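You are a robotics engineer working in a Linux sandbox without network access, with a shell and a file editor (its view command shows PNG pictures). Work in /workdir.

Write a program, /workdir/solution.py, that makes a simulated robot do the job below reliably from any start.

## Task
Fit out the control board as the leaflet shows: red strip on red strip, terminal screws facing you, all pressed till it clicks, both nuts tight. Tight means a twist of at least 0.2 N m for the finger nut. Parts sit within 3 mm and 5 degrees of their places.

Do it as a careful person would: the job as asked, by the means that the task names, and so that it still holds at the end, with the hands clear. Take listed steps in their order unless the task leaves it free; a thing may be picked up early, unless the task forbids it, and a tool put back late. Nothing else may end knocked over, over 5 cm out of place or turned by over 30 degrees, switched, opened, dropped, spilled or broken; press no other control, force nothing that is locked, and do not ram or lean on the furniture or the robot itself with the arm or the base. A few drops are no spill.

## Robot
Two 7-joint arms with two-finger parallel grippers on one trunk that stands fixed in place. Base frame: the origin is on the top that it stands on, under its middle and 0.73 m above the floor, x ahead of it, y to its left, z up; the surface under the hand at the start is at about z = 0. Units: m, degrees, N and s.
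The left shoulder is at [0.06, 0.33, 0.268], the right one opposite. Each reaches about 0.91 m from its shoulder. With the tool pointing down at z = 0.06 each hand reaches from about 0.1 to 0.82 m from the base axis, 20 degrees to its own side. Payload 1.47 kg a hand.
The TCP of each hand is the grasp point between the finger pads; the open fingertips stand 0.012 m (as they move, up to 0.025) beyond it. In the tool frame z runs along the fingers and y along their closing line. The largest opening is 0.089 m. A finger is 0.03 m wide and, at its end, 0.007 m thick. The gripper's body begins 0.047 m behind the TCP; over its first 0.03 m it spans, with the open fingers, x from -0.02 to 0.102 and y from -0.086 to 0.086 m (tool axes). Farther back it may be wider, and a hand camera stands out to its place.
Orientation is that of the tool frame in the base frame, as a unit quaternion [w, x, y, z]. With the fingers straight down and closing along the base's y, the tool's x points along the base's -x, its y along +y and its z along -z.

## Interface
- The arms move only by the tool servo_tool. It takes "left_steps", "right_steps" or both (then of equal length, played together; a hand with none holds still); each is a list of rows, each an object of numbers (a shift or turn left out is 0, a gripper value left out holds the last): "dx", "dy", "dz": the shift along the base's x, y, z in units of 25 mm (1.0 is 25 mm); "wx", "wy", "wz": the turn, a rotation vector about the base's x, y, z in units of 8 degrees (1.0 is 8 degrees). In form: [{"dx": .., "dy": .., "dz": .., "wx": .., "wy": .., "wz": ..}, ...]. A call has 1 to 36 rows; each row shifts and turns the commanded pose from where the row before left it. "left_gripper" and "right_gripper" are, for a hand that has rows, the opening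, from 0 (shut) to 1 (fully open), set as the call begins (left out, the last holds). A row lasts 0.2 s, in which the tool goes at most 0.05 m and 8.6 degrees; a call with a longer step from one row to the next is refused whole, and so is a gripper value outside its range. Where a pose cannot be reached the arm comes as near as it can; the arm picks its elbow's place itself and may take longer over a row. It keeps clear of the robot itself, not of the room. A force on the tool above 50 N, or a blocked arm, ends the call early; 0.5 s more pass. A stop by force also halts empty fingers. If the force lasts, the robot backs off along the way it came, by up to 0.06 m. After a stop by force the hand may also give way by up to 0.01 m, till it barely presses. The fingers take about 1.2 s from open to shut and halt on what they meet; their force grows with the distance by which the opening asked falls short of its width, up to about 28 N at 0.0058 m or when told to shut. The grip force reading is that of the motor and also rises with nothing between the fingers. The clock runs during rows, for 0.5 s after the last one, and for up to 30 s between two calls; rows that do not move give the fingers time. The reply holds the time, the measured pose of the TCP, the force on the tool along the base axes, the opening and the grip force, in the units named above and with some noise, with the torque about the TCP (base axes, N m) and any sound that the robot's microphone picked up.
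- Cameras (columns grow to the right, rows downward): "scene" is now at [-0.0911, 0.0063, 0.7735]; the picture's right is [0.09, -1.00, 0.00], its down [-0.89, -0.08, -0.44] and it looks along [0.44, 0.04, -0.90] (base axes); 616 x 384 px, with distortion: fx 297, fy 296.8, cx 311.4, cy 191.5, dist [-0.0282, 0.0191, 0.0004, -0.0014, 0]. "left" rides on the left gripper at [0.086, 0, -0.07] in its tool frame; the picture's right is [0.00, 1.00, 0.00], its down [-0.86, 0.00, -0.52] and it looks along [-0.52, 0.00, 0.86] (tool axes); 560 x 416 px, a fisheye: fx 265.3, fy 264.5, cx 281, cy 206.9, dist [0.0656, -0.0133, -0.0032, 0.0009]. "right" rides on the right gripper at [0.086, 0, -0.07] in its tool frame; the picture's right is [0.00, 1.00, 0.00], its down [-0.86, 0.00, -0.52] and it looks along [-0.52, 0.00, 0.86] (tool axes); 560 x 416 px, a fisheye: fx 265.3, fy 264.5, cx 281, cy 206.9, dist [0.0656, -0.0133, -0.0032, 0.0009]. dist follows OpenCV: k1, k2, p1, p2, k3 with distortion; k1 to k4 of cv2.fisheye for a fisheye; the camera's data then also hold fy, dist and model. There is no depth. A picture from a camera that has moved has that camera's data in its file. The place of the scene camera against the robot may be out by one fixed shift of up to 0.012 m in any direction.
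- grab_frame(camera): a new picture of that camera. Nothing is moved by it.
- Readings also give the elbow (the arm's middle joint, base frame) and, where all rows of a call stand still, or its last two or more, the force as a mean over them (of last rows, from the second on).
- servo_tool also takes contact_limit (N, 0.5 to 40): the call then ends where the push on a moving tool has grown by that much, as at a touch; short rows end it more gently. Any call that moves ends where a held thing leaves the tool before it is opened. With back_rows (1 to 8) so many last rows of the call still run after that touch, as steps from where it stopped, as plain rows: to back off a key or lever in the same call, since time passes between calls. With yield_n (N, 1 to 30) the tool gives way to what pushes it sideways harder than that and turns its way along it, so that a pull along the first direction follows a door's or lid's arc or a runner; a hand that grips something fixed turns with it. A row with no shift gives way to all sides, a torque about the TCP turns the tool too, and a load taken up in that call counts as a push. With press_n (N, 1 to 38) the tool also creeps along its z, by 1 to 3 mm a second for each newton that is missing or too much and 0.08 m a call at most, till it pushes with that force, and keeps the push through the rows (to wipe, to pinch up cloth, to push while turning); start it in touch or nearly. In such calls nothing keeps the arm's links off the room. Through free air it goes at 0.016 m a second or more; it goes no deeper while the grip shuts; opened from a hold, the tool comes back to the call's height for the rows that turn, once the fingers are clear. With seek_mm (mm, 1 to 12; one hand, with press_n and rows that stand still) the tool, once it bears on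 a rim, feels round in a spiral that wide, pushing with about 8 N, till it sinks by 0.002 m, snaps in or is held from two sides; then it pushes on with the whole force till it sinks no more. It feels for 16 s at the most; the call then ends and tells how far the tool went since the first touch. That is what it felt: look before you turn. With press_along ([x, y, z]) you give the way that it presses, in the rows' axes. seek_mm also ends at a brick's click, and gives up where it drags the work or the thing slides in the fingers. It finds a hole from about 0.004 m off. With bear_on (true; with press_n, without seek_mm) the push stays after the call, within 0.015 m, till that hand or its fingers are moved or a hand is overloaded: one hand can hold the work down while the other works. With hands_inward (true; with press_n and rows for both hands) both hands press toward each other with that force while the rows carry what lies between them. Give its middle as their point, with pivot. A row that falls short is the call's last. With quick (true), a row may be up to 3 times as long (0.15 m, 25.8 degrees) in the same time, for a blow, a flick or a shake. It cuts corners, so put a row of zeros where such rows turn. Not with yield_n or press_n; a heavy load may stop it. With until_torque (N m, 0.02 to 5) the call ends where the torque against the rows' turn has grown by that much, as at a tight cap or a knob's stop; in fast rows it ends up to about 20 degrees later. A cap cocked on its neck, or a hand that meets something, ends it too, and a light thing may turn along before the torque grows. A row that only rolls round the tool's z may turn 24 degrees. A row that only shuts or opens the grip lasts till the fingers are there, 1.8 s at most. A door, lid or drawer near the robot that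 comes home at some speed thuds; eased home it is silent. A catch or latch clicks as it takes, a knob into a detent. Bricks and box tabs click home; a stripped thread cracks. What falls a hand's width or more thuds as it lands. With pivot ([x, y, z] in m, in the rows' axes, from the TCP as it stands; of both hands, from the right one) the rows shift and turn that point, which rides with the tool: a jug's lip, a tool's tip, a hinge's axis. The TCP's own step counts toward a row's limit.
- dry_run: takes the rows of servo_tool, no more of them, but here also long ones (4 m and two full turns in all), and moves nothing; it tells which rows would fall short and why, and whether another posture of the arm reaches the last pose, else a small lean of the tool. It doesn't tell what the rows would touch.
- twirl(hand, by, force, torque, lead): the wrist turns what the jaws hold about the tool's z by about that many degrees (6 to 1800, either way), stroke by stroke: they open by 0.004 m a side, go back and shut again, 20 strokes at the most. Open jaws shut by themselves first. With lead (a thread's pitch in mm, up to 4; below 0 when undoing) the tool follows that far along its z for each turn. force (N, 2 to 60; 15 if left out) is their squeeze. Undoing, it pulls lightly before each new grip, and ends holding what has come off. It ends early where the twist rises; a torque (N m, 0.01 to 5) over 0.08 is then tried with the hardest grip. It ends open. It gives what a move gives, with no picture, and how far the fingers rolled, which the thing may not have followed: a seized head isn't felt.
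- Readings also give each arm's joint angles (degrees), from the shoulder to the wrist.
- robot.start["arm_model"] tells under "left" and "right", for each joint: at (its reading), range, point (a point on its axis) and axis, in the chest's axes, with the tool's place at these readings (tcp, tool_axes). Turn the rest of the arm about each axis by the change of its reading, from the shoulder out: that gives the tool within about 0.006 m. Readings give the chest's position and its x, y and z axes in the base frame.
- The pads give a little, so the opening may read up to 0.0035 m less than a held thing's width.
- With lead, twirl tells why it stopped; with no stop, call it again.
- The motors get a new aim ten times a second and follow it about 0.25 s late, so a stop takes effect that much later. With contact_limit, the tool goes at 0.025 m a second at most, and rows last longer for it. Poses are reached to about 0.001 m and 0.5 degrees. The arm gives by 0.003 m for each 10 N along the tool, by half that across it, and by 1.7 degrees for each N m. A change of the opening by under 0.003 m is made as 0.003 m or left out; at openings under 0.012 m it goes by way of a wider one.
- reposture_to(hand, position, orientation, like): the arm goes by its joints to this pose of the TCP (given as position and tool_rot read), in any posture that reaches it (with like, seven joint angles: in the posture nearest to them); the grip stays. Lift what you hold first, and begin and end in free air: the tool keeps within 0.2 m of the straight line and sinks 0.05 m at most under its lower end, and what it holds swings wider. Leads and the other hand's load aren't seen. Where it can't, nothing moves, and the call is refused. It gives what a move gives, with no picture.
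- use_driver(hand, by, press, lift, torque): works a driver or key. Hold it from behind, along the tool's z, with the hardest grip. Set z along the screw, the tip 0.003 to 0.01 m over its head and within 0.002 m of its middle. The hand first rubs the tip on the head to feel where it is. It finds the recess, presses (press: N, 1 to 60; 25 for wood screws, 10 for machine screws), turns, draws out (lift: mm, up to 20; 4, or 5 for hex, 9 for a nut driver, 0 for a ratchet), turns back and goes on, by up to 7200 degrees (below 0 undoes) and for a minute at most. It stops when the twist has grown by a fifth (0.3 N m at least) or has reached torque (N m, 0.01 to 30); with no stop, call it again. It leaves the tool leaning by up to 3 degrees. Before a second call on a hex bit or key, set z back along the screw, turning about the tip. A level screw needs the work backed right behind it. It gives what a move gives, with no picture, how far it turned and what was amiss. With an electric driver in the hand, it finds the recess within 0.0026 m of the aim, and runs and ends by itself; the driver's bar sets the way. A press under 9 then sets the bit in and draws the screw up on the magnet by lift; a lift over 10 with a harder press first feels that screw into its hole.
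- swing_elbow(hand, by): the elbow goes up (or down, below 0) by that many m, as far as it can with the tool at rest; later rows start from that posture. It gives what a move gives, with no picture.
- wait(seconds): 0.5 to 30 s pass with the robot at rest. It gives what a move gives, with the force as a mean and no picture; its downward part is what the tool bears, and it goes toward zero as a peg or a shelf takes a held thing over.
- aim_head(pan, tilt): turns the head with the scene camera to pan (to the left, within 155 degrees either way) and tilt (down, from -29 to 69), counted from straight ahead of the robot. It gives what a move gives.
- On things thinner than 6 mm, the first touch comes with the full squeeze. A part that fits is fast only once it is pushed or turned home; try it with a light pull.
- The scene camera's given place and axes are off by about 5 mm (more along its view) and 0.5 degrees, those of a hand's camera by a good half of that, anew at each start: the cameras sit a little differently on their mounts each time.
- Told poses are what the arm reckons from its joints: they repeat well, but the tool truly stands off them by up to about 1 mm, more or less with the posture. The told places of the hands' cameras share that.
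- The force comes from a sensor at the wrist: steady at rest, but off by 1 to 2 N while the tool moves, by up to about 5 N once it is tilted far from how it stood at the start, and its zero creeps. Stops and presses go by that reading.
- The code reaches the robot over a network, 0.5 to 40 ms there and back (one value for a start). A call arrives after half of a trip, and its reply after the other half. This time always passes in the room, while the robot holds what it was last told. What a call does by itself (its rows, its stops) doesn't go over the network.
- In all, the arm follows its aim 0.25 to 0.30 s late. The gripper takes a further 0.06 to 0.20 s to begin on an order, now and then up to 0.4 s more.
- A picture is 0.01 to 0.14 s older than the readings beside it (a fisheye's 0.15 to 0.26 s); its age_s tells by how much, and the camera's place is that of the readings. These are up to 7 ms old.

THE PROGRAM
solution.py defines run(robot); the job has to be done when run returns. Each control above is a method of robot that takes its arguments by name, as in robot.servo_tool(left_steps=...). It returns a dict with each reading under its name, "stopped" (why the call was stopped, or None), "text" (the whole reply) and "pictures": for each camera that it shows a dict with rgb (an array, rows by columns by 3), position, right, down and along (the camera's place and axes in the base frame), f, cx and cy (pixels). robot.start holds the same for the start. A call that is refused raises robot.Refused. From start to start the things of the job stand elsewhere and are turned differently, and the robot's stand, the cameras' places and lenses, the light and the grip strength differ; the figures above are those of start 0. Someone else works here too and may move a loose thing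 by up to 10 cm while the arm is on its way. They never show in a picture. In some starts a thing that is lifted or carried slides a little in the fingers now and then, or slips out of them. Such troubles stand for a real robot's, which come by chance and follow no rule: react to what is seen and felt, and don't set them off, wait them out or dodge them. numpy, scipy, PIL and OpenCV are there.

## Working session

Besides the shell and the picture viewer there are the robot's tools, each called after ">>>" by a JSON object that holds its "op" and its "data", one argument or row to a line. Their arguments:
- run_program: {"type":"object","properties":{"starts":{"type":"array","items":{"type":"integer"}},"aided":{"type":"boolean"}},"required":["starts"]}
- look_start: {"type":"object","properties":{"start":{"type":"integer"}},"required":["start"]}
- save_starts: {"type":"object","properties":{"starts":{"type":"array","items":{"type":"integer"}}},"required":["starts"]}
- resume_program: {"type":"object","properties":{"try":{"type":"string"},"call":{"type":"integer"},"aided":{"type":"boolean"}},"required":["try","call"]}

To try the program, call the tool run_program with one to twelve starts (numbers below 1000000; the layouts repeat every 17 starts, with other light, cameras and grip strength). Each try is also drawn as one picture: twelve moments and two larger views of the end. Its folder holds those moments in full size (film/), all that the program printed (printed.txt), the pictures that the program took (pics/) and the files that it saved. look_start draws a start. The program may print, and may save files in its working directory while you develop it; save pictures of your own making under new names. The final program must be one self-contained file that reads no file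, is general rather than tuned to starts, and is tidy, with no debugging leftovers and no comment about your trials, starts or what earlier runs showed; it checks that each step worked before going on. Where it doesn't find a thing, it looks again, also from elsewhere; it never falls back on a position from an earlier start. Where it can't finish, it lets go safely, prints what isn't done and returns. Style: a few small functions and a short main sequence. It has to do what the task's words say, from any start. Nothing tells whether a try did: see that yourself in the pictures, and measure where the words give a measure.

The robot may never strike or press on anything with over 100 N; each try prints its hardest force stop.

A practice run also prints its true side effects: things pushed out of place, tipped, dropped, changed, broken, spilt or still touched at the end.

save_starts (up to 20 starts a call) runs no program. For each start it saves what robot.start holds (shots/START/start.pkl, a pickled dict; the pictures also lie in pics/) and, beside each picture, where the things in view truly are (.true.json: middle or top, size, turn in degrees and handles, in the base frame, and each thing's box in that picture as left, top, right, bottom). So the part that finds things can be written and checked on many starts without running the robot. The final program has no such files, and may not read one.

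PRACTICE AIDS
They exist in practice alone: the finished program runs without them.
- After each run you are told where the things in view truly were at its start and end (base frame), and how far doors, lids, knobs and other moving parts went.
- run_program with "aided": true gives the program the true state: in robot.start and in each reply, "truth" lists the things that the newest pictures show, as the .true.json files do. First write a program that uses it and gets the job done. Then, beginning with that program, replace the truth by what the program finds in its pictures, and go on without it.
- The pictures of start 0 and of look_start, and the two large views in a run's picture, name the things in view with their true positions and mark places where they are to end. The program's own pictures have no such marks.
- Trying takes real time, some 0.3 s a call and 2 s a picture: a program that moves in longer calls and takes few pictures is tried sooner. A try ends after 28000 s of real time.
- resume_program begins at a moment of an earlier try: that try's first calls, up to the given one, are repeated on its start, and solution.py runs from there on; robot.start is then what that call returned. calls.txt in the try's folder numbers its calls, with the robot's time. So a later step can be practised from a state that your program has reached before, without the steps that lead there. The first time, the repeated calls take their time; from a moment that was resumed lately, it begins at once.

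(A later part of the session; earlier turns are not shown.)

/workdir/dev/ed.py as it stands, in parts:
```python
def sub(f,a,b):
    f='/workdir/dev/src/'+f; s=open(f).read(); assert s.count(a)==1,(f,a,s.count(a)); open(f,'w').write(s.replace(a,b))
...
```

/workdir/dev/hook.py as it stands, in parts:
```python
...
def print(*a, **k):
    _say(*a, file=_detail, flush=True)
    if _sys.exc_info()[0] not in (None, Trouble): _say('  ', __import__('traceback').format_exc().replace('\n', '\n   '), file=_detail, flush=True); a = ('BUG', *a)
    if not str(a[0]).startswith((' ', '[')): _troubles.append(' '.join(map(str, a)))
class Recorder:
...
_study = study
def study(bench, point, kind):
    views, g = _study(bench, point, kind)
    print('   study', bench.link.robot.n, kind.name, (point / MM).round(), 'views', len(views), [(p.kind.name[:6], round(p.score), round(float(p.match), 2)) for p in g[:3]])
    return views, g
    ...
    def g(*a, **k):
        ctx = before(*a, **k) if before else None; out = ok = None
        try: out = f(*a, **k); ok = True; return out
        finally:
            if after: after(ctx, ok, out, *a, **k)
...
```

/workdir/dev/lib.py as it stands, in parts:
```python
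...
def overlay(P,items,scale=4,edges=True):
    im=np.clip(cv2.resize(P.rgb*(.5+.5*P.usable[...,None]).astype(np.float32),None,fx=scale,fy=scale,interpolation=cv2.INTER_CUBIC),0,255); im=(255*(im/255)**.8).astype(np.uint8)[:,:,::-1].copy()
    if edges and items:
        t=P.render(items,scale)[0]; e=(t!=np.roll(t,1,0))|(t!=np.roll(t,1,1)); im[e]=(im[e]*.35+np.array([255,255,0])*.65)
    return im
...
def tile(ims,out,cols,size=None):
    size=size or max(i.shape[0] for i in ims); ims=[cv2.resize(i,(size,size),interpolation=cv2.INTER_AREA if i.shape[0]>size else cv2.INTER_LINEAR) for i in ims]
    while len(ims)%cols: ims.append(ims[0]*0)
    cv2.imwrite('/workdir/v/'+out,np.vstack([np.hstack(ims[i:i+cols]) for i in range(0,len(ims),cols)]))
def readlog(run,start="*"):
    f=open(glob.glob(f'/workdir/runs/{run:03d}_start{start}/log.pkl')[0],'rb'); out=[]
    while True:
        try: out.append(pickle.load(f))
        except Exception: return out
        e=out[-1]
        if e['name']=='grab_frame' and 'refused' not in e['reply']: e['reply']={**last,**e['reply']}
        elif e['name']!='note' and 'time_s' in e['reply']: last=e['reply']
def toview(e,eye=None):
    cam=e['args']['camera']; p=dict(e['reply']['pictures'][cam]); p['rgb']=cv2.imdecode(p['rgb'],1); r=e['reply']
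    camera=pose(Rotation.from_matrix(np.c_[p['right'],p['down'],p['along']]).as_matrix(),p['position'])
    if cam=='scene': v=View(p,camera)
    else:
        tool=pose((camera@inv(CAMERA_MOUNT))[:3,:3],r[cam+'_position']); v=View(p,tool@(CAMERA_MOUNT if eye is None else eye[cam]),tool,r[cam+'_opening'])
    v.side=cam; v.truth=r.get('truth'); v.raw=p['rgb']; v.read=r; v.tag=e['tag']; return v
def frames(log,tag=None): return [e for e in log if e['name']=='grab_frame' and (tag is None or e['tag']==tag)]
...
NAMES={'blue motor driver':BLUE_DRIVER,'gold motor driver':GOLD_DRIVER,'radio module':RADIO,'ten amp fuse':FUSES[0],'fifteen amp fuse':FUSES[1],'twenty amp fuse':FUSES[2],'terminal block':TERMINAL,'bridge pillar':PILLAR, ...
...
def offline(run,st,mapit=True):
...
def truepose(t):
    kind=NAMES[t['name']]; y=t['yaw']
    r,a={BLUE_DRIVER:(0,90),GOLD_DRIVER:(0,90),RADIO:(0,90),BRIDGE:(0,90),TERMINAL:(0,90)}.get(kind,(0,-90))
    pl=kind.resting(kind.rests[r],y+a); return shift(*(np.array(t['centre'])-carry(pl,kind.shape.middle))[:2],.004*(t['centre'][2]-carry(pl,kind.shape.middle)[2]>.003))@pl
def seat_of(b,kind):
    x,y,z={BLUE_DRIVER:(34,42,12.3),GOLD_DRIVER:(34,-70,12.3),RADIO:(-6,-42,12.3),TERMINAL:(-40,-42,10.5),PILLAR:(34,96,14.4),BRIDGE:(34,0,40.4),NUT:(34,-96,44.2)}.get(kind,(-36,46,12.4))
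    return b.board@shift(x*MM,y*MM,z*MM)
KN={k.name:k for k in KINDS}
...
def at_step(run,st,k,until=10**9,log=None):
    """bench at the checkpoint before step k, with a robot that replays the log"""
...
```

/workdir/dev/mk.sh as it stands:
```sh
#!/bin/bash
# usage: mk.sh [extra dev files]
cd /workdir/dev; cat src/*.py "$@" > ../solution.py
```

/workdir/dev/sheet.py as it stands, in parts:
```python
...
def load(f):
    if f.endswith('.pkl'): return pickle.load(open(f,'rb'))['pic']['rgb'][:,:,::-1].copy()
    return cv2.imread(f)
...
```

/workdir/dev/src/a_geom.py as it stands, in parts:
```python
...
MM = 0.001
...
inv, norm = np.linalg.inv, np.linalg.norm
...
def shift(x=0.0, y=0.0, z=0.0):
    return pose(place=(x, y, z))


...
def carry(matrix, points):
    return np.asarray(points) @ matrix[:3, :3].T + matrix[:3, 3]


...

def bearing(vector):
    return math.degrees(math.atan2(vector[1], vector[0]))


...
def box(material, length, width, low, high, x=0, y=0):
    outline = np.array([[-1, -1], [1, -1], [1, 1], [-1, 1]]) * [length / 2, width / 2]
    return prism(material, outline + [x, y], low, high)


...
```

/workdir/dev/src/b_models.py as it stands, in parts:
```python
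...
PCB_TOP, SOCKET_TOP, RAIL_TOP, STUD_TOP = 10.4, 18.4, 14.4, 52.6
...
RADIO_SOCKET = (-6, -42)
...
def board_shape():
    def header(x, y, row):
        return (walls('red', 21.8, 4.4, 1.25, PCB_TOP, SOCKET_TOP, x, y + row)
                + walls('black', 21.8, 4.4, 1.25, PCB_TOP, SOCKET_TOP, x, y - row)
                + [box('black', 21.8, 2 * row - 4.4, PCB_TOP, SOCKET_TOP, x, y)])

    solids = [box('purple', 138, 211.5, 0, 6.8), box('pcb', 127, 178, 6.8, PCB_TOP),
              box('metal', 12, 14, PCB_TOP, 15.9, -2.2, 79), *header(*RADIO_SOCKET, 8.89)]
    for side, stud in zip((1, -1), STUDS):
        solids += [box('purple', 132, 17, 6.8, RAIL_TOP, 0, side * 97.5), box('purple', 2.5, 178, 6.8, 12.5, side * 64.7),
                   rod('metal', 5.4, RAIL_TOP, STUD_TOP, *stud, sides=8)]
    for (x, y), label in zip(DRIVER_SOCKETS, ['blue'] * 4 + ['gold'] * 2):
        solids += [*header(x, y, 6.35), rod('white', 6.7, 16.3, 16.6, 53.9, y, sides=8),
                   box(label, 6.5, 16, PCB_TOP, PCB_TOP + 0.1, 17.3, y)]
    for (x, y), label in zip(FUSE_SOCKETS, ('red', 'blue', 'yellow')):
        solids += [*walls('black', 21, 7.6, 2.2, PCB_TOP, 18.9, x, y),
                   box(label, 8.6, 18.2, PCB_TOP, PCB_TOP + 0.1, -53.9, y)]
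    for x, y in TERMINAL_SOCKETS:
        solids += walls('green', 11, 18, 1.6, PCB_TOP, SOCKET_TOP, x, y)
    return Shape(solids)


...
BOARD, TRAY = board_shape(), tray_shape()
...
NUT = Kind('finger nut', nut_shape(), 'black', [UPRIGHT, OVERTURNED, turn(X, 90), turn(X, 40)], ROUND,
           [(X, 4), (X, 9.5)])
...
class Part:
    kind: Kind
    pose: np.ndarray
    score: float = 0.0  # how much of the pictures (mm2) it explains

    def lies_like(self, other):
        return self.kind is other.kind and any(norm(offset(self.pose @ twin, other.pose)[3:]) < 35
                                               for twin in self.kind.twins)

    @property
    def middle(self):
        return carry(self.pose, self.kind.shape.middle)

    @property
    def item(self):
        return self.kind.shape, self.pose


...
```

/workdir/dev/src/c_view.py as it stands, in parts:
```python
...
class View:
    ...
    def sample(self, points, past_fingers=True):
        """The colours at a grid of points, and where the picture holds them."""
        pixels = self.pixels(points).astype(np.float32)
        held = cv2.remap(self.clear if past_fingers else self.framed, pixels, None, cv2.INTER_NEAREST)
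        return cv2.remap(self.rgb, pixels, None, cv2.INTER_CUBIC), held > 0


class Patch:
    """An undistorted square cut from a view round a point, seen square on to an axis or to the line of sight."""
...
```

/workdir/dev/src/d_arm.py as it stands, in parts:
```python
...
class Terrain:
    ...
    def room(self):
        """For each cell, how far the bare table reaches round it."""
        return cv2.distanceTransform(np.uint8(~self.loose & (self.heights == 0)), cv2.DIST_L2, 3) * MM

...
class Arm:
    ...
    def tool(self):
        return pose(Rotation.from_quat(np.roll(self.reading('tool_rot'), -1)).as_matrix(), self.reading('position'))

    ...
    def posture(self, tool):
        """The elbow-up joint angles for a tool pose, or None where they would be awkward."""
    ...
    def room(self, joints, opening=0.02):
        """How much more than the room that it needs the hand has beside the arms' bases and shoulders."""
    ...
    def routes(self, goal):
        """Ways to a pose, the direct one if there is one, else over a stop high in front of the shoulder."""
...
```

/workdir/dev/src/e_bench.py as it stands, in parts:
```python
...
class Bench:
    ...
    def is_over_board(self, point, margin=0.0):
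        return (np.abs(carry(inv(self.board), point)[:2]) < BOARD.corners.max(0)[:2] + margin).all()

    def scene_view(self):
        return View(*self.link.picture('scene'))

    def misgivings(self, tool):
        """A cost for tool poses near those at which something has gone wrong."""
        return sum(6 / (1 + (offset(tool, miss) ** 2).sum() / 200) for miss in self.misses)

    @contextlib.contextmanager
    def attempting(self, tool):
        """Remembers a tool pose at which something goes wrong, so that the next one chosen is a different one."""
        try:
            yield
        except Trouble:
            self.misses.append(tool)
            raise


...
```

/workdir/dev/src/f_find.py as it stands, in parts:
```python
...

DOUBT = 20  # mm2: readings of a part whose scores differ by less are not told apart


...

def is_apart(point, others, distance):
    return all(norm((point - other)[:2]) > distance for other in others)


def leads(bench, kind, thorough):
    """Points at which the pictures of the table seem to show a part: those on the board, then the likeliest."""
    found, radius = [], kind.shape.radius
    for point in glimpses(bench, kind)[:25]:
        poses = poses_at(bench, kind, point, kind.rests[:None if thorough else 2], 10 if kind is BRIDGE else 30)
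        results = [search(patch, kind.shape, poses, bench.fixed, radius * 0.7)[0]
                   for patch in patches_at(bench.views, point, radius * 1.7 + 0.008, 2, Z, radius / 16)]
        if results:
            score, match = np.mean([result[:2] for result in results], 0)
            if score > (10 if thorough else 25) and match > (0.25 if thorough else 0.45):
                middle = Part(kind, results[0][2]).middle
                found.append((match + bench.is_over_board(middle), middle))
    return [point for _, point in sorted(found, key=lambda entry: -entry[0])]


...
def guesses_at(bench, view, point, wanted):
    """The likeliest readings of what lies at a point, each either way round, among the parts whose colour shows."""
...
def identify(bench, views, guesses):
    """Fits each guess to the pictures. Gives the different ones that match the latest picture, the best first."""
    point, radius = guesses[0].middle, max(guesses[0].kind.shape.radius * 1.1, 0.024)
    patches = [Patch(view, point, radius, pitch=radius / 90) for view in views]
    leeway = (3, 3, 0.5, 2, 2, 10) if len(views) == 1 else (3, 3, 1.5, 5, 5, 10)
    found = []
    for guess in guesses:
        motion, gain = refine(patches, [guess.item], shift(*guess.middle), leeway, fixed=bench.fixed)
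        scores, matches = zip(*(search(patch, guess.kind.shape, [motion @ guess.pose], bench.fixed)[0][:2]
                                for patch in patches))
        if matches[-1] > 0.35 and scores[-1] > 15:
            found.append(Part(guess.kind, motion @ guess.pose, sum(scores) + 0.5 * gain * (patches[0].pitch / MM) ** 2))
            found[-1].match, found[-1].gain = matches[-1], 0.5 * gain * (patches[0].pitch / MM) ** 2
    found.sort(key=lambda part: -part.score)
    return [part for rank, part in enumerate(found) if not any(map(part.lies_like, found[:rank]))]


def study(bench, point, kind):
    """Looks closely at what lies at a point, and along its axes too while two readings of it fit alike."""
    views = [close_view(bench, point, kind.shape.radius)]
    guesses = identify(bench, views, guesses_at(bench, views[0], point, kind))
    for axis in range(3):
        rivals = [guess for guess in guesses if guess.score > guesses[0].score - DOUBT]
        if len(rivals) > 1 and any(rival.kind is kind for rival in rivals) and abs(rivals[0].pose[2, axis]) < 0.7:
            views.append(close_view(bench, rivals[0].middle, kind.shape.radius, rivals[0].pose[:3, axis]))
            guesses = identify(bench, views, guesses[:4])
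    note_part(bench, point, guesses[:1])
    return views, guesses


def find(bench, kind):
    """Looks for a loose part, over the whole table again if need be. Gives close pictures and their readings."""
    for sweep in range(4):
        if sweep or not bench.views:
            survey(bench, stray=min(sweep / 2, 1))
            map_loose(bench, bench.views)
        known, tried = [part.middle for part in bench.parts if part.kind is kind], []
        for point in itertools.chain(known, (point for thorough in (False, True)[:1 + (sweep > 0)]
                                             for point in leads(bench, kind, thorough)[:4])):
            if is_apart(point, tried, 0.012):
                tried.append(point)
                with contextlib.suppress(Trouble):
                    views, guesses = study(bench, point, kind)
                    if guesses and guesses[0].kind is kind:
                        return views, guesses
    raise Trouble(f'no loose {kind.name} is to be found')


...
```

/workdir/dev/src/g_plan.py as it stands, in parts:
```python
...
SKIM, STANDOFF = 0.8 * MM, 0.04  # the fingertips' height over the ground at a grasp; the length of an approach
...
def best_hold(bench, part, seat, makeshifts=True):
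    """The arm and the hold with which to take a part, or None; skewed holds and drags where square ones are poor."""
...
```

```bash
cd /workdir/dev; cat t_id.py; cat t_id2.py; cat lib.py; ls ../runs | tail -30; df -h /workdir | tail -1
```

```text
from lib import *
LAY=pickle.load(open('/workdir/v/layouts.pkl','rb')); out=[]
for rs in sys.argv[2:]:
    run,st=map(int,rs.split(':')); log=readlog(run,st)
    ks=sorted(int(f.split('_s')[-1][:-4]) for f in glob.glob(f'/workdir/runs/{run:03d}_start{st}/cp_s*.pkl'))
    ns=[pickle.loads(zlib.decompress(open(f'/workdir/runs/{run:03d}_start{st}/cp_s{k}.pkl','rb').read()))['n'] for k in ks]+[10**9]
    for k in ks:
        b=at_step(run,st,k,log=log); eye={a.side:a.eye for a in b.arms}; kind=LEAFLET[k].kind
        for e in [e for e in frames(log) if ns[k]<e['n']<=ns[k+1] and 'close_view' in e['stack']][:14]:
            v=toview(e,eye); o=carry(v.tool,(.035,0,0)); pt=o-v.tool[:3,2]*(o[2]-.007)/v.tool[2,2]; t=time.time()
            g=identify(b,[v],guesses_at(b,v,pt,kind)); rec=dict(run=run,st=st,k=k,n=e['n'],want=kind.name,pt=pt,cpu=time.time()-t,g=[(p.kind.name,p.pose,p.score,p.match,p.gain) for p in g],truth=None,ok=None)
            c=g[0].middle if g else pt
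            T=[x for x in v.truth or [] if x['name'] in NAMES and norm((np.array(x['centre'])-c)[:2])<.012]
            if T:
                x=min(T,key=lambda x:norm(np.array(x['centre'])-c)); rec['truth']=NAMES[x['name']].name; rec['T']=x
                if g and any(norm(np.array(y['centre'])-x['centre'])<.0015 for y in LAY[st]): rec['ok']=g[0].lies_like(Part(NAMES[x['name']],truepose(x)))
            out.append(rec)
    pickle.dump(out,open(sys.argv[1],'wb'))
from lib import *
D=[x for f in 'ab' for x in pickle.load(open(f'/workdir/v/id_{f}.pkl','rb'))]; print(len(D))
for k in KINDS:
    S=[x for x in D if x['g'] and x['g'][0][0]==k.name]
    T=[x for x in S if x['truth']==k.name]; F=[x for x in S if x['truth']!=k.name]
    a=np.array([(x['g'][0][3],x['g'][0][2],x['g'][0][2]-(x['g'][1][2] if len(x['g'])>1 else 0)) for x in T])
    print(k.name,len(T),'match',np.percentile(a[:,0],[0,5,50]).round(2),'score',np.percentile(a[:,1],[0,5,50]).round(),'margin',np.percentile(a[:,2],[0,10,25,50]).round(),'ok',sum(x['ok'] is True for x in T))
    for x in F: print('    FALSE',x['run'],x['st'],x['n'],x['want'],x['truth'],(x['pt']*1000).round(),[(g[0][:5],round(g[2]),round(float(g[3]),2),round(g[4])) for g in x['g'][:2]])
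    for x in T:
        if x['ok'] is False: print('    POSE',x['run'],x['st'],x['n'],[(round(g[2]),g[1][:3,2].round(1),g[1][:3,0].round(1)) for g in x['g'][:2]],x['T']['yaw'])
print('none:',[(x['run'],x['st'],x['n'],x['truth']) for x in D if not x['g'] and x['truth']],sum(not x['g'] for x in D))
import pickle,time,glob,os,sys,json
for _f in sorted(glob.glob('/workdir/dev/src/*.py')): exec(compile(open(_f).read(),_f,'exec'))
np.set_printoptions(precision=3,suppress=True,linewidth=200); cv2.setNumThreads(1)
class FakeRobot:
    Refused=Exception
    def __init__(s,start): s.start=start
def fake(s=0):
    link=Link(FakeRobot(pickle.load(open(f'/workdir/shots/{s}/start.pkl','rb')))); t=Terrain(); L,R=Arm(link,'left',t),Arm(link,'right',t); L.other,R.other=R,L; return L,R
def overlay(P,items,scale=4,edges=True):
    im=np.clip(cv2.resize(P.rgb*(.5+.5*P.usable[...,None]).astype(np.float32),None,fx=scale,fy=scale,interpolation=cv2.INTER_CUBIC),0,255); im=(255*(im/255)**.8).astype(np.uint8)[:,:,::-1].copy()
    if edges and items:
        t=P.render(items,scale)[0]; e=(t!=np.roll(t,1,0))|(t!=np.roll(t,1,1)); im[e]=(im[e]*.35+np.array([255,255,0])*.65)
    return im
def label(im,t,size=None):
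    if size: im=cv2.resize(im,(size,size),interpolation=cv2.INTER_AREA if im.shape[0]>size else cv2.INTER_LINEAR)
    for i,l in enumerate(t.split('\n')):
        cv2.putText(im,l,(3,14+15*i),0,.45,(0,0,0),3); cv2.putText(im,l,(3,14+15*i),0,.45,(255,255,255),1)
    return im
def tile(ims,out,cols,size=None):
    size=size or max(i.shape[0] for i in ims); ims=[cv2.resize(i,(size,size),interpolation=cv2.INTER_AREA if i.shape[0]>size else cv2.INTER_LINEAR) for i in ims]
    while len(ims)%cols: ims.append(ims[0]*0)
    cv2.imwrite('/workdir/v/'+out,np.vstack([np.hstack(ims[i:i+cols]) for i in range(0,len(ims),cols)]))
def readlog(run,start="*"):
    f=open(glob.glob(f'/workdir/runs/{run:03d}_start{start}/log.pkl')[0],'rb'); out=[]
    while True:
        try: out.append(pickle.load(f))
        except Exception: return out
        e=out[-1]
        if e['name']=='grab_frame' and 'refused' not in e['reply']: e['reply']={**last,**e['reply']}
        elif e['name']!='note' and 'time_s' in e['reply']: last=e['reply']
def toview(e,eye=None):
    cam=e['args']['camera']; p=dict(e['reply']['pictures'][cam]); p['rgb']=cv2.imdecode(p['rgb'],1); r=e['reply']
    camera=pose(Rotation.from_matrix(np.c_[p['right'],p['down'],p['along']]).as_matrix(),p['position'])
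    if cam=='scene': v=View(p,camera)
    else:
        tool=pose((camera@inv(CAMERA_MOUNT))[:3,:3],r[cam+'_position']); v=View(p,tool@(CAMERA_MOUNT if eye is None else eye[cam]),tool,r[cam+'_opening'])
    v.side=cam; v.truth=r.get('truth'); v.raw=p['rgb']; v.read=r; v.tag=e['tag']; return v
def frames(log,tag=None): return [e for e in log if e['name']=='grab_frame' and (tag is None or e['tag']==tag)]
def calib(run,st):
    f=f'/workdir/v/cal_{run}_{st}.pkl'
    if os.path.exists(f): return pickle.load(open(f,'rb'))
    log=readlog(run,st); board=[e for e in log if e['name']=='note' and e['what']=='board'][0]['data']['pose']; eye={}
    for sd in ('right','left'):
        V=[toview(e) for e in frames(log,'cal') if e['args']['camera']==sd]; t=time.time()
        eye[sd],board=calibrate(V,board); print(st,sd,offset(pose(),eye[sd]@inv(CAMERA_MOUNT)),board[:2,3]*1000,round(bearing(board[:,0]),2),round(time.time()-t))
    pickle.dump((eye,board),open(f,'wb')); return eye,board
NAMES={'blue motor driver':BLUE_DRIVER,'gold motor driver':GOLD_DRIVER,'radio module':RADIO,'ten amp fuse':FUSES[0],'fifteen amp fuse':FUSES[1],'twenty amp fuse':FUSES[2],'terminal block':TERMINAL,'bridge pillar':PILLAR,'fan bridge':BRIDGE,'finger nut':NUT}
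RUNS=[(8,3),(8,5),(8,12)]+[(9,s) for s in (1,2,4,7,9,10,13,14,15)]
def offline(run,st,mapit=True):
    eye,board=calib(run,st); log=readlog(run,st); b=Bench(FakeRobot(log[0]['reply'])); b.board=board; b.fitted=[(BOARD,pose())]; b.redraw(); b.log=log; b.eye=eye
    for a in b.arms:
        a.eye=eye[a.side]; j=a.posture(a.home); r=b.link.readings; r[a.side+'_joint angles']=j; r[a.side+'_position']=a.home[:3,3]; r[a.side+'_tool_rot']=np.roll(Rotation.from_matrix(a.home[:3,:3]).as_quat(),1)
    b.views=[toview(e,eye) for e in frames(log,'survey')]
    b.truth={}
    for v in b.views:
        for t in v.truth or []: b.truth[t['name'],tuple(t['centre'])]=t
    b.truth=list(b.truth.values())
    if mapit: find_tray(b); map_strange(b); map_loose(b,b.views)
    return b
def truepose(t):
    kind=NAMES[t['name']]; y=t['yaw']
    r,a={BLUE_DRIVER:(0,90),GOLD_DRIVER:(0,90),RADIO:(0,90),BRIDGE:(0,90),TERMINAL:(0,90)}.get(kind,(0,-90))
    pl=kind.resting(kind.rests[r],y+a); return shift(*(np.array(t['centre'])-carry(pl,kind.shape.middle))[:2],.004*(t['centre'][2]-carry(pl,kind.shape.middle)[2]>.003))@pl
def seat_of(b,kind):
    x,y,z={BLUE_DRIVER:(34,42,12.3),GOLD_DRIVER:(34,-70,12.3),RADIO:(-6,-42,12.3),TERMINAL:(-40,-42,10.5),PILLAR:(34,96,14.4),BRIDGE:(34,0,40.4),NUT:(34,-96,44.2)}.get(kind,(-36,46,12.4))
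    return b.board@shift(x*MM,y*MM,z*MM)
KN={k.name:k for k in KINDS}
def gauge_cases(run,st):
    log=readlog(run,st); out=[]
    for i,e in enumerate(log):
        if e['name']=='note' and e['what']=='gauge':
            d=e['data']; fr=[x for x in log[i-2:i] if x['name']=='grab_frame']
            if len(fr)<2: continue
            tool=d['hands'][0][0]; c=carry(tool@d['grip'],KN[d['kind']].shape.middle)
            T=[t for x in fr for t in x['reply'].get('truth') or [] if norm(np.array(t['centre'])-c)<.015]
            out.append(dict(id=f'{run}:{st}:{e["n"]}',frames=fr,truth=T[0] if T else None,second='gauge' in [x.get('what') for x in log[i-10:i]],**d))
    return out
import zlib
class Halt(BaseException): pass
class Replayer:
    class Refused(Exception): pass
    def __init__(s,log,n,until):
        s.E={e['n']:e for e in log if e['name']!='note'}; s.n=n; s.until=until; s.start=s.reply(max(k for k in s.E if k<=n and 'time_s' in s.E[k]['reply']))
    def reply(s,n):
        r=dict(s.E[n]['reply']); r['pictures']={k:{**p,'rgb':cv2.imdecode(p['rgb'],1)} for k,p in r.get('pictures',{}).items()}; return r
    def __getattr__(s,name):
        def call(**a):
            s.n+=1
            if s.n>s.until or s.n not in s.E or s.E[s.n]['name']!=name: raise Halt(f'{s.n} {name} {s.E.get(s.n,{}).get("name")}')
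            if 'refused' in s.E[s.n]['reply']: raise s.Refused(s.E[s.n]['reply']['refused'])
            return s.reply(s.n)
        return call
_NAMED = {**{k.name: k for k in KINDS}, **{k.name + '.s': k.shape for k in KINDS}, 'BOARD': BOARD, 'TRAY': TRAY}
def at_step(run,st,k,until=10**9,log=None):
    """bench at the checkpoint before step k, with a robot that replays the log"""
    folder=f'/workdir/runs/{run:03d}_start{st}'; d=pickle.loads(zlib.decompress(open(f'{folder}/cp_s{k}.pkl','rb').read())); log=log or readlog(run,st)
    b=Bench(Replayer(log,d['n'],until)); b.log=log
    b.board,b.visited,b.misses=d['board'],d['visited'],d['misses']
    b.fitted,b.scenery=([(_NAMED[s],p) for s,p in d[x]] for x in('fitted','scenery')); b.parts=[Part(_NAMED[x],p) for x,p in d['parts']]
    b.redraw(); b.terrain.set_strange(d['strange']); b.terrain.loose=d['loose']
    for a,(eye,load) in zip(b.arms,d['arms']): a.eye=eye
    if 'rng' in d: b.chance.bit_generator.state=d['rng']
    for a,aim in zip(b.arms,d.get('aims',())): a.aim=aim
    for v in pickle.loads(zlib.decompress(open(f'{folder}/{d["views"]}','rb').read())):
        w=View.__new__(View); w.__dict__.update(v); w.rgb=w.rgb.astype(np.float32); b.views.append(w)
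    return b
def goto(b,n):
    r=b.link.robot; r.n=n; b.link.readings=r.reply(max(k for k in r.E if k<=n and 'time_s' in r.E[k]['reply']))
    for a in b.arms: a.aim=a.tool
def locals_of(name):
    tb=sys.exc_info()[2]; out=None
    while tb:
        if tb.tb_frame.f_code.co_name==name: out=tb.tb_frame.f_locals
        tb=tb.tb_next
    return out
def terrain_pic(b,out,marks=()):
    t=b.terrain; im=np.uint8(np.dstack([np.clip(t.known*4000,0,255),t.loose*255,np.clip(t.strange*1500,0,255)]))
    for p in marks: c=t.cells(np.asarray(p)); cv2.circle(im,(int(c[1]),int(c[0])),6,(255,255,255),2)
    cv2.imwrite('/workdir/v/'+out,cv2.resize(im[::-1,::-1][150:,100:-100],None,fx=.7,fy=.7,interpolation=cv2.INTER_AREA))
011_start0
012_start0
013_start0
014_start0
015_start0
016_start0
016_start1
016_start2
016_start5
017_start1
018_start0
018_start1
018_start2
018_start3
018_start4
018_start5
019_start4
020_start10
020_start11
020_start12
020_start13
020_start14
020_start6
020_start7
020_start8
020_start9
021_start0
021_start1
021_start2
021_start3
/dev/vda        252G  5.1G   77G   7% /
```

```bash
cd /workdir/dev; export OMP_NUM_THREADS=1 OPENBLAS_NUM_THREADS=1; cat > t_id3.py <<'E'
from lib import *
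D=[x for f in 'ab' for x in pickle.load(open(f'/workdir/v/id_{f}.pkl','rb'))]
BP={}
for x in D:
    key=(x['run'],x['st'])
    if key not in BP: BP[key]=pickle.loads(zlib.decompress(open(f'/workdir/runs/{key[0]:03d}_start{key[1]}/cp_s0.pkl','rb').read()))['board']
    if x['g']:
        p=Part(KN[x['g'][0][0]],x['g'][0][1]); x['rel']=carry(inv(BP[key]),p.middle); x['on']=(np.abs(x['rel'][:2])<BOARD.corners.max(0)[:2]).all()
for x in D:
    if x['g'] and x['on']: print('ON',x['run'],x['st'],x['k'],x['n'],x['want'][:6],x['truth'],(x['rel']*1000).round(),[(g[0][:5],round(g[2]),round(float(g[3]),2)) for g in x['g'][:2]])
print([(x['g'][0][0][:5],round(x['g'][0][2]),round(float(x['g'][0][3]),2)) for x in D if x['g'] and not x['on'] and (x['g'][0][2]<260 or x['g'][0][3]<.56) and x['g'][0][3]>.47 and x['truth']!=x['g'][0][0]])
E
python3 t_id3.py
```

```text
ON 20 14 1 222 blue d blue driver [-25. -75.  20.] [('blue ', 506, 0.6), ('blue ', 456, 0.49)]
ON 20 6 2 248 blue d blue driver [32. 13. 22.] [('blue ', 432, 0.58), ('blue ', 382, 0.5)]
ON 18 0 7 523 10 A f 10 A fuse [-42.  57.  13.] [('10 A ', 635, 0.85), ('10 A ', 558, 0.77)]
ON 18 0 17 1026 finger None [-5. 20. 23.] [('finge', 223, 0.62), ('finge', 222, 0.61)]
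ON 18 0 17 1066 finger None [ 6. 28. 23.] [('finge', 102, 0.8), ('finge', 102, 0.81)]
ON 18 0 17 1109 finger None [-4. 25. 23.] [('finge', 146, 0.79), ('finge', 146, 0.84)]
ON 18 0 17 1152 finger None [-4. 27. 23.] [('finge', 159, 0.79), ('finge', 159, 0.86)]
ON 18 0 17 1195 finger None [ 5. 27. 23.] [('finge', 99, 0.76), ('finge', 82, 0.71)]
ON 18 0 17 1236 finger None [-2. 21. 23.] [('finge', 324, 0.65)]
ON 18 1 17 1144 finger None [-2. 22. 23.] [('finge', 269, 0.71), ('finge', 265, 0.71)]
ON 18 1 17 1184 finger None [-1. 22. 23.] [('finge', 226, 0.84), ('finge', 220, 0.84)]
ON 18 1 17 1221 finger None [ 6. 28. 23.] [('finge', 123, 0.81), ('finge', 109, 0.79)]
ON 18 1 17 1261 finger None [ 3. 22. 23.] [('finge', 201, 0.86), ('finge', 197, 0.84)]
ON 20 12 3 348 blue d blue driver [ 33. -13.  23.] [('blue ', 563, 0.67), ('blue ', 515, 0.57)]
[('radio', 133, 0.59), ('finge', 127, 0.48), ('radio', 103, 0.47), ('radio', 105, 0.47), ('radio', 105, 0.48), ('radio', 108, 0.49), ('radio', 105, 0.47), ('radio', 104, 0.49), ('radio', 107, 0.47), ('blue ', 227, 0.5), ('radio', 137, 0.51), ('radio', 99, 0.5), ('radio', 104, 0.48), ('radio', 100, 0.5), ('radio', 96, 0.5)]
```

```bash
cd /workdir/dev; export OMP_NUM_THREADS=1 OPENBLAS_NUM_THREADS=1; sed -n '/\[s17\]/,$p' ../runs/018_start0/detail.txt | cut -c1-170 | head -30; cat > t_a.py <<'E'
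from lib import *
ims=[]
for run,st,n in ((18,0,1026),(18,0,1236),(18,1,1144)):
    log=readlog(run,st); b=at_step(run,st,17,log=log); eye={a.side:a.eye for a in b.arms}
    e=[e for e in frames(log) if e['n']==n][0]; v=toview(e,eye)
    P=Patch(v,carry(b.board,(0,.02,.015)),.06); ims+=[overlay(P,[],4),overlay(P,b.fixed,4)]
tile(ims,'a.png',2,450)
E
python3 t_a.py
```

```text
[s17] call 958 t=1770 real=2472 cpu=251
   take 963 finger nut [466. 425.   7.] left fit pitch 0
   track 971 [ 0.2 -0.2 -0.4] match 0.72
   enter 971 left ok pecks 1 [0.4 0.5 7.1] tool[ 0.3 -0.7] F[0. 3. 4.] o25.9
   finish 974 FAIL calls 6 None
finger nut: the nut does not come tight: the twist at the wrist rose to the torque asked for
finger nut: the finger nut is no longer where it was seen
finger nut: the finger nut is no longer where it was seen
finger nut: the finger nut is no longer where it was seen
finger nut: the finger nut is no longer where it was seen
finger nut: the finger nut is no longer where it was seen
finger nut: no hand can get hold of the finger nut
finger nut: no hand can get hold of the finger nut
Stopped: 8 attempts at the finger nut have failed. Not fitted: finger nut.
[END] calls 1250 real 3274 cpu 366
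```

View /workdir/v/a.png

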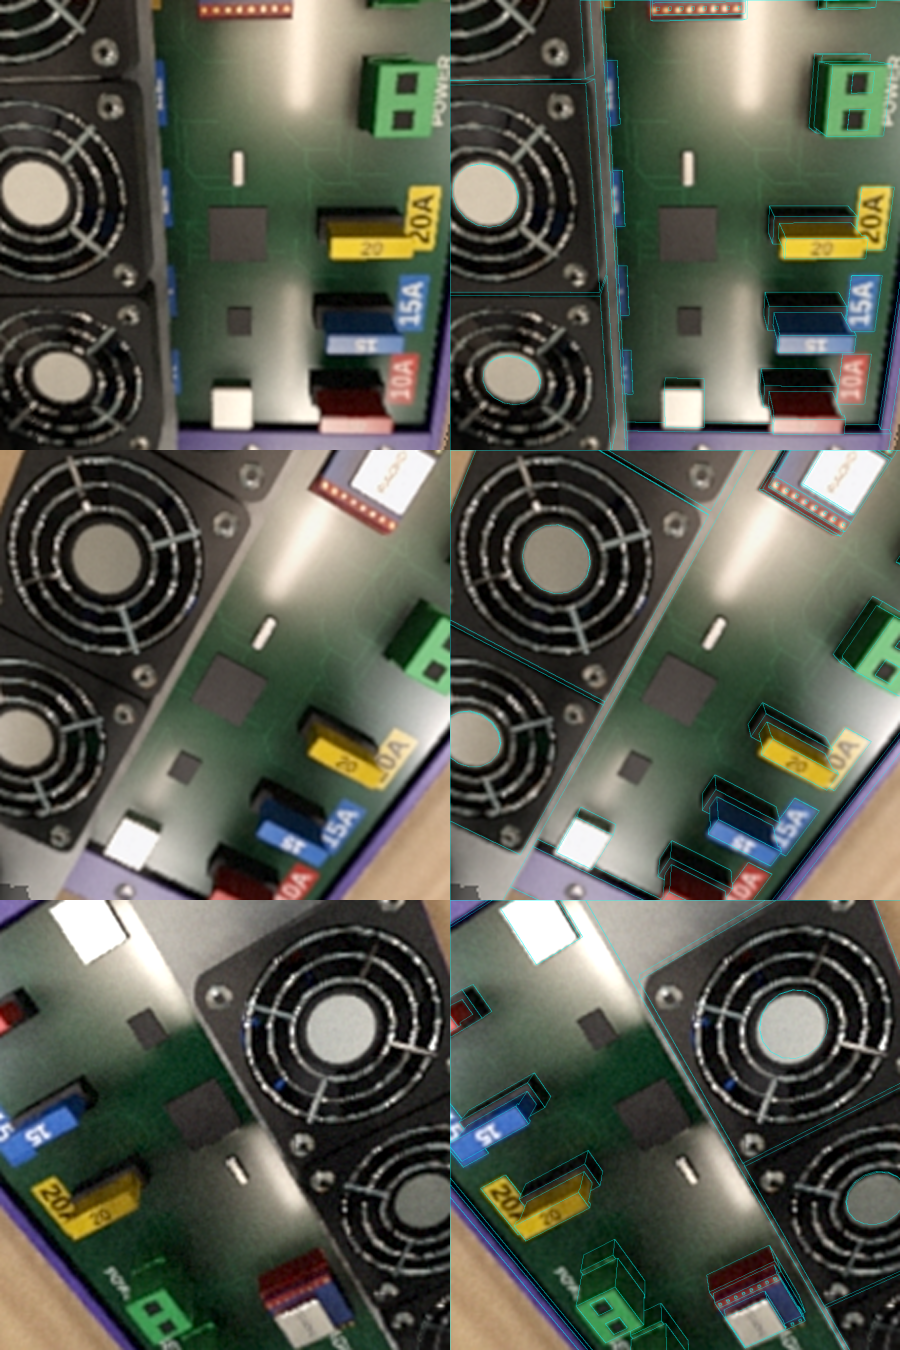

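```bash
cd /workdir/dev; export OMP_NUM_THREADS=1 OPENBLAS_NUM_THREADS=1; cat > t_a.py <<'E'
from lib import *
ims=[]
for run,st,n in ((18,0,1026),(18,0,1236)):
    log=readlog(run,st); b=at_step(run,st,17,log=log); eye={a.side:a.eye for a in b.arms}
    e=[e for e in frames(log) if e['n']==n][0]; v=toview(e,eye)
    g=np.mgrid[20:-25:-.125,60:-10:-.125,12:13].transpose(1,2,3,0)[:,:,0]*MM
    im=np.clip(v.sample(carry(b.board,g))[0],0,255); im=(255*(im/255)**.6).astype(np.uint8)[:,:,::-1].copy()
    for x in range(20,-25,-10): cv2.line(im,(0,(20-x)*8),(14,(20-x)*8),(0,255,255)); cv2.putText(im,str(x),(16,(20-x)*8+5),0,.4,(0,255,255))
    for y in range(60,-10,-10): cv2.line(im,((60-y)*8,0),((60-y)*8,360),(0,255,255)); cv2.putText(im,str(y),((60-y)*8+2,350),0,.4,(0,255,255))
    ims.append(im)
cv2.imwrite('/workdir/v/a.png',np.hstack(ims))
E
python3 t_a.py
```

```text
(no output)
```

View /workdir/v/a.png

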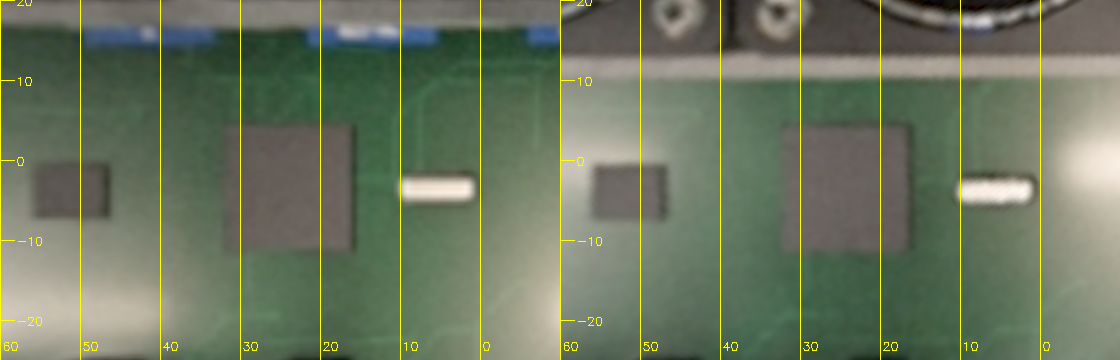

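```bash
cd /workdir/dev; export OMP_NUM_THREADS=1 OPENBLAS_NUM_THREADS=1; cat > e1.py <<'E'
from ed import *
sub('b_models',"""box('metal', 12, 14, PCB_TOP, 15.9, -2.2, 79), *header(*RADIO_SOCKET, 8.89)]""",
"""box('metal', 12, 14, PCB_TOP, 15.9, -2.2, 79), box('black', 16, 16, PCB_TOP, 11.9, -3.4, 24.2),
              box('black', 7, 9, PCB_TOP, 11.9, -3.9, 51.3), *header(*RADIO_SOCKET, 8.89)]""")
sub('b_models',"""    score: float = 0.0  # how much of the pictures (mm2) it explains
""","""    score: float = 0.0  # how much of the pictures (mm2) it explains
    match: float = 0.0  # how well (0 to 1) it and its surroundings look in the latest picture
""")
sub('f_find',"""DOUBT = 20  # mm2: readings of a part whose scores differ by less are not told apart
""","""DOUBT = 20                            # readings of a part whose scores differ by less are not told apart
LEAST_SCORE, LEAST_MATCH = 180, 0.52  # what a close picture of a real part gives
""")
sub('f_find',"""            found.append(Part(guess.kind, motion @ guess.pose, sum(scores) + 0.5 * gain * (patches[0].pitch / MM) ** 2))
            found[-1].match, found[-1].gain = matches[-1], 0.5 * gain * (patches[0].pitch / MM) ** 2
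""","""            score = sum(scores) + 0.5 * gain * (patches[0].pitch / MM) ** 2
            found.append(Part(guess.kind, motion @ guess.pose, score, matches[-1]))
""")
sub('f_find',"def study(bench, point, kind):","def study(bench, point, kind, rigour):")
sub('f_find',"""    for axis in range(3):
        rivals""","""    if guesses and min(guesses[0].score / LEAST_SCORE, guesses[0].match / LEAST_MATCH) < rigour:
        guesses = []
    for axis in range(3):
        rivals""")
sub('f_find',"    for sweep in range(4):","    for sweep, rigour in enumerate((1, 1, 0.85, 0.6)):")
sub('f_find',"study(bench, point, kind)\n                    if","study(bench, point, kind, rigour)\n                    if")
E
cat ed.py; PYTHONPATH=. python3 e1.py; sed -i 's/^def study(bench, point, kind):/def study(bench, point, kind, rigour):/; s/_study(bench, point, kind)/_study(bench, point, kind, rigour)/' hook.py; grep -n "rigour" src/* hook.py
cat > t_a.py <<'E'
from lib import *
for run,st,ns in ((18,0,(1026,1109,1236)),(18,1,(1144,1184,1261))):
    log=readlog(run,st); b=at_step(run,st,17,log=log); eye={a.side:a.eye for a in b.arms}
    for n in ns:
        e=[e for e in frames(log) if e['n']==n][0]; v=toview(e,eye); pt=carry(b.board,(-.002,.023,.007))
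        print([(p.kind.name,round(p.score),round(float(p.match),2)) for p in identify(b,[v],guesses_at(b,v,pt,NUT))[:2]])
E
python3 t_a.py
```

```text
def sub(f,a,b):
    f='/workdir/dev/src/'+f; s=open(f).read(); assert s.count(a)==1,(f,a,s.count(a)); open(f,'w').write(s.replace(a,b))
def between(f,a,z,b):
    """replace from the start of a up to (not including) z"""
    f='/workdir/dev/src/'+f; s=open(f).read(); assert s.count(a)==1,(f,a,s.count(a)); i=s.index(a); j=s.index(z,i+1) if z else len(s); open(f,'w').write(s[:i]+b+s[j:])
hook.py:87:def study(bench, point, kind, rigour):
hook.py:88:    views, g = _study(bench, point, kind, rigour)
[('finger nut', 240, 0.64), ('finger nut', 225, 0.61)]
[('finger nut', 148, 0.82), ('finger nut', 148, 0.78)]
[('finger nut', 325, 0.65), ('finger nut', 322, 0.64)]
[('finger nut', 266, 0.68), ('finger nut', 265, 0.71)]
[('finger nut', 225, 0.84), ('finger nut', 219, 0.84)]
[('finger nut', 210, 0.83), ('finger nut', 203, 0.87)]Traceback (most recent call last):
  File "/workdir/dev/e1.py", line 2, in <module>
    sub('b_models',"""box('metal', 12, 14, PCB_TOP, 15.9, -2.2, 79), *header(*RADIO_SOCKET, 8.89)]""",
    ~~~^^^^^^^^^^^^^^^^^^^^^^^^^^^^^^^^^^^^^^^^^^^^^^^^^^^^^^^^^^^^^^^^^^^^^^^^^^^^^^^^^^^^^^^^^^^^^^^
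    """box('metal', 12, 14, PCB_TOP, 15.9, -2.2, 79), box('black', 16, 16, PCB_TOP, 11.9, -3.4, 24.2),
    ^^^^^^^^^^^^^^^^^^^^^^^^^^^^^^^^^^^^^^^^^^^^^^^^^^^^^^^^^^^^^^^^^^^^^^^^^^^^^^^^^^^^^^^^^^^^^^^^^^
                  box('black', 7, 9, PCB_TOP, 11.9, -3.9, 51.3), *header(*RADIO_SOCKET, 8.89)]""")
                  ^^^^^^^^^^^^^^^^^^^^^^^^^^^^^^^^^^^^^^^^^^^^^^^^^^^^^^^^^^^^^^^^^^^^^^^^^^^^^^^^
  File "/workdir/dev/ed.py", line 2, in sub
    f='/workdir/dev/src/'+f; s=open(f).read(); assert s.count(a)==1,(f,a,s.count(a)); open(f,'w').write(s.replace(a,b))
                               ~~~~^^^
FileNotFoundError: [Errno 2] No such file or directory: '/workdir/dev/src/b_models'
```

```bash
cd /workdir/dev; export OMP_NUM_THREADS=1 OPENBLAS_NUM_THREADS=1; sed -i "s/'b_models'/'b_models.py'/; s/'f_find'/'f_find.py'/" e1.py; PYTHONPATH=. python3 e1.py;  grep -n "rigour" src/*; python3 t_a.py
```

```text
src/f_find.py:103:def study(bench, point, kind, rigour):
src/f_find.py:107:    if guesses and min(guesses[0].score / LEAST_SCORE, guesses[0].match / LEAST_MATCH) < rigour:
src/f_find.py:120:    for sweep, rigour in enumerate((1, 1, 0.85, 0.6)):
src/f_find.py:130:                    views, guesses = study(bench, point, kind, rigour)
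[]
[]
[]
[('finger nut', 207, 0.7), ('finger nut', 198, 0.68)]
[]
[]
```

```bash
cd /workdir/dev; export OMP_NUM_THREADS=1 OPENBLAS_NUM_THREADS=1; cat > e1.py <<'E'
from ed import *
sub('e_bench.py','''    @contextlib.contextmanager
    def attempting''','''    def setbacks(self, point):
        """How often something has gone wrong near a point."""
        return sum(not is_apart(point, [miss[:3, 3]], 0.03) for miss in self.misses)

    @contextlib.contextmanager
    def attempting''')
sub('f_find.py','''def is_apart(point, others, distance):
    return all(norm((point - other)[:2]) > distance for other in others)


''','')
sub('a_geom.py','''def bearing(vector):''','''def is_apart(point, others, distance):
    """Whether a point, seen from above, lies farther than some distance from all others."""
    return all(norm((point - other)[:2]) > distance for other in others)


def bearing(vector):''')
sub('f_find.py',"found.append((match + bench.is_over_board(middle), middle))","found.append((match + bench.is_over_board(middle) - bench.setbacks(middle) / 2, middle))")
sub('f_find.py',"""        known, tried = [part.middle for part in bench.parts if part.kind is kind], []
""","""        known = [part.middle for part in bench.parts if part.kind is kind and bench.setbacks(part.middle) < 3]
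        tried = []
""")
E
PYTHONPATH=. python3 e1.py; cat > t_b.py <<'E'
from lib import *
LAY=pickle.load(open('/workdir/v/layouts.pkl','rb'))
for run,st in [(18,1),(18,3),(20,10),(20,12),(20,13),(20,14),(9,15)]:
    try: b=at_step(run,st,0) if run>9 else offline(run,st)
    except Exception as e: print(run,st,e); continue
    for t in LAY[st]:
        if t['name'] not in NAMES: continue
        c=np.array(t['centre']); d=min(norm((c-a.shoulder)[:2]) for a in b.arms)
        if d<0.17:
            p=Part(NAMES[t['name']],truepose(t)); t0=time.time(); plan=best_hold(b,p,seat_of(b,p.kind))
            if plan: a,h=plan; j=a.posture(h.tool); s=f'{a.side} {h.purpose} cost {h.cost:.1f} room {a.room(j,h.opening)*1000:.0f} over {a.room(a.posture(shift(z=STANDOFF)@h.tool),h.opening)*1000:.0f} pitch {math.degrees(math.asin(h.tool[2,0])):.0f} route {a.routes(shift(z=STANDOFF)@h.tool) is not None}'
            else: s=None
            print(st,p.kind.name,(c*1000).round(),round(d*1000),s,round(time.time()-t0))
E
python3 t_b.py
```

```text
1 gold driver [ 141. -255.    7.] 110 right move cost 3.2 room 13 over 14 pitch -31 route True 2
1 10 A fuse [ 200. -317.    2.] 141 right move cost 5.8 room 35 over 36 pitch -31 route True 2
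3 radio module [ 90. 164.   7.] 169 right move cost 3.0 room 21 over -6 pitch -22 route True 1
3 20 A fuse [ 133. -248.    2.] 110 right move cost 9.8 room 8 over 9 pitch -31 route True 3
3 terminal block [ 173. -221.    6.] 157 right pass cost 2.6 room 53 over 54 pitch -22 route True 1
10 fan bridge [ 99. 183.   7.] 152 left drag cost 2.5 room 49 over 49 pitch -0 route True 1
10 blue driver [ 171. -321.    7.] 111 right pass cost 4.5 room 24 over 26 pitch -31 route True 0
10 15 A fuse [ 166. -233.    2.] 144 right move cost 5.8 room 41 over 42 pitch -31 route True 2
10 20 A fuse [ 103. -244.    2.] 96 right drag cost 2.5 room 6 over 6 pitch -0 route True 2
12 blue driver [  56. -428.    7.] 98 right move cost 4.7 room 5 over 5 pitch -31 route True 3
12 blue driver [  93. -205.    7.] 129 right move cost 3.2 room 24 over 25 pitch -31 route True 1
12 gold driver [ 120. -403.    7.] 94 right pass cost 4.5 room 6 over 8 pitch -31 route True 0
12 terminal block [ 171. -330.    6.] 111 right move cost 6.5 room 7 over 9 pitch -31 route True 3
13 gold driver [ 227. -300.    7.] 170 right pass cost 2.7 room 68 over 69 pitch -22 route True 1
13 10 A fuse [ 166. -326.    2.] 106 right move cost 7.2 room 5 over 7 pitch -31 route True 2
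14 blue driver [ 177. -222.    7.] 159 right pass cost 2.7 room 59 over 60 pitch -22 route True 1
14 gold driver [ 101. -235.    7.] 103 right pass cost 4.5 room 26 over 27 pitch -31 route True 0
14 gold driver [ 201. -322.    7.] 141 right move cost 4.7 room 35 over 37 pitch -31 route True 2
15 pillar [146. 272.  13.] 104 left move cost 1.5 room 1 over 2 pitch -31 route True 13
```

```bash
cd /workdir/dev; ./mk.sh hook.py; python3 -c "import ast;ast.parse(open('/workdir/solution.py').read())"; python3 -m pyflakes ../solution.py 2>&1 | head; rm -rf old/src_run22; cp -r src old/src_run22
```

```text
python3.13: No module named pyflakes
```

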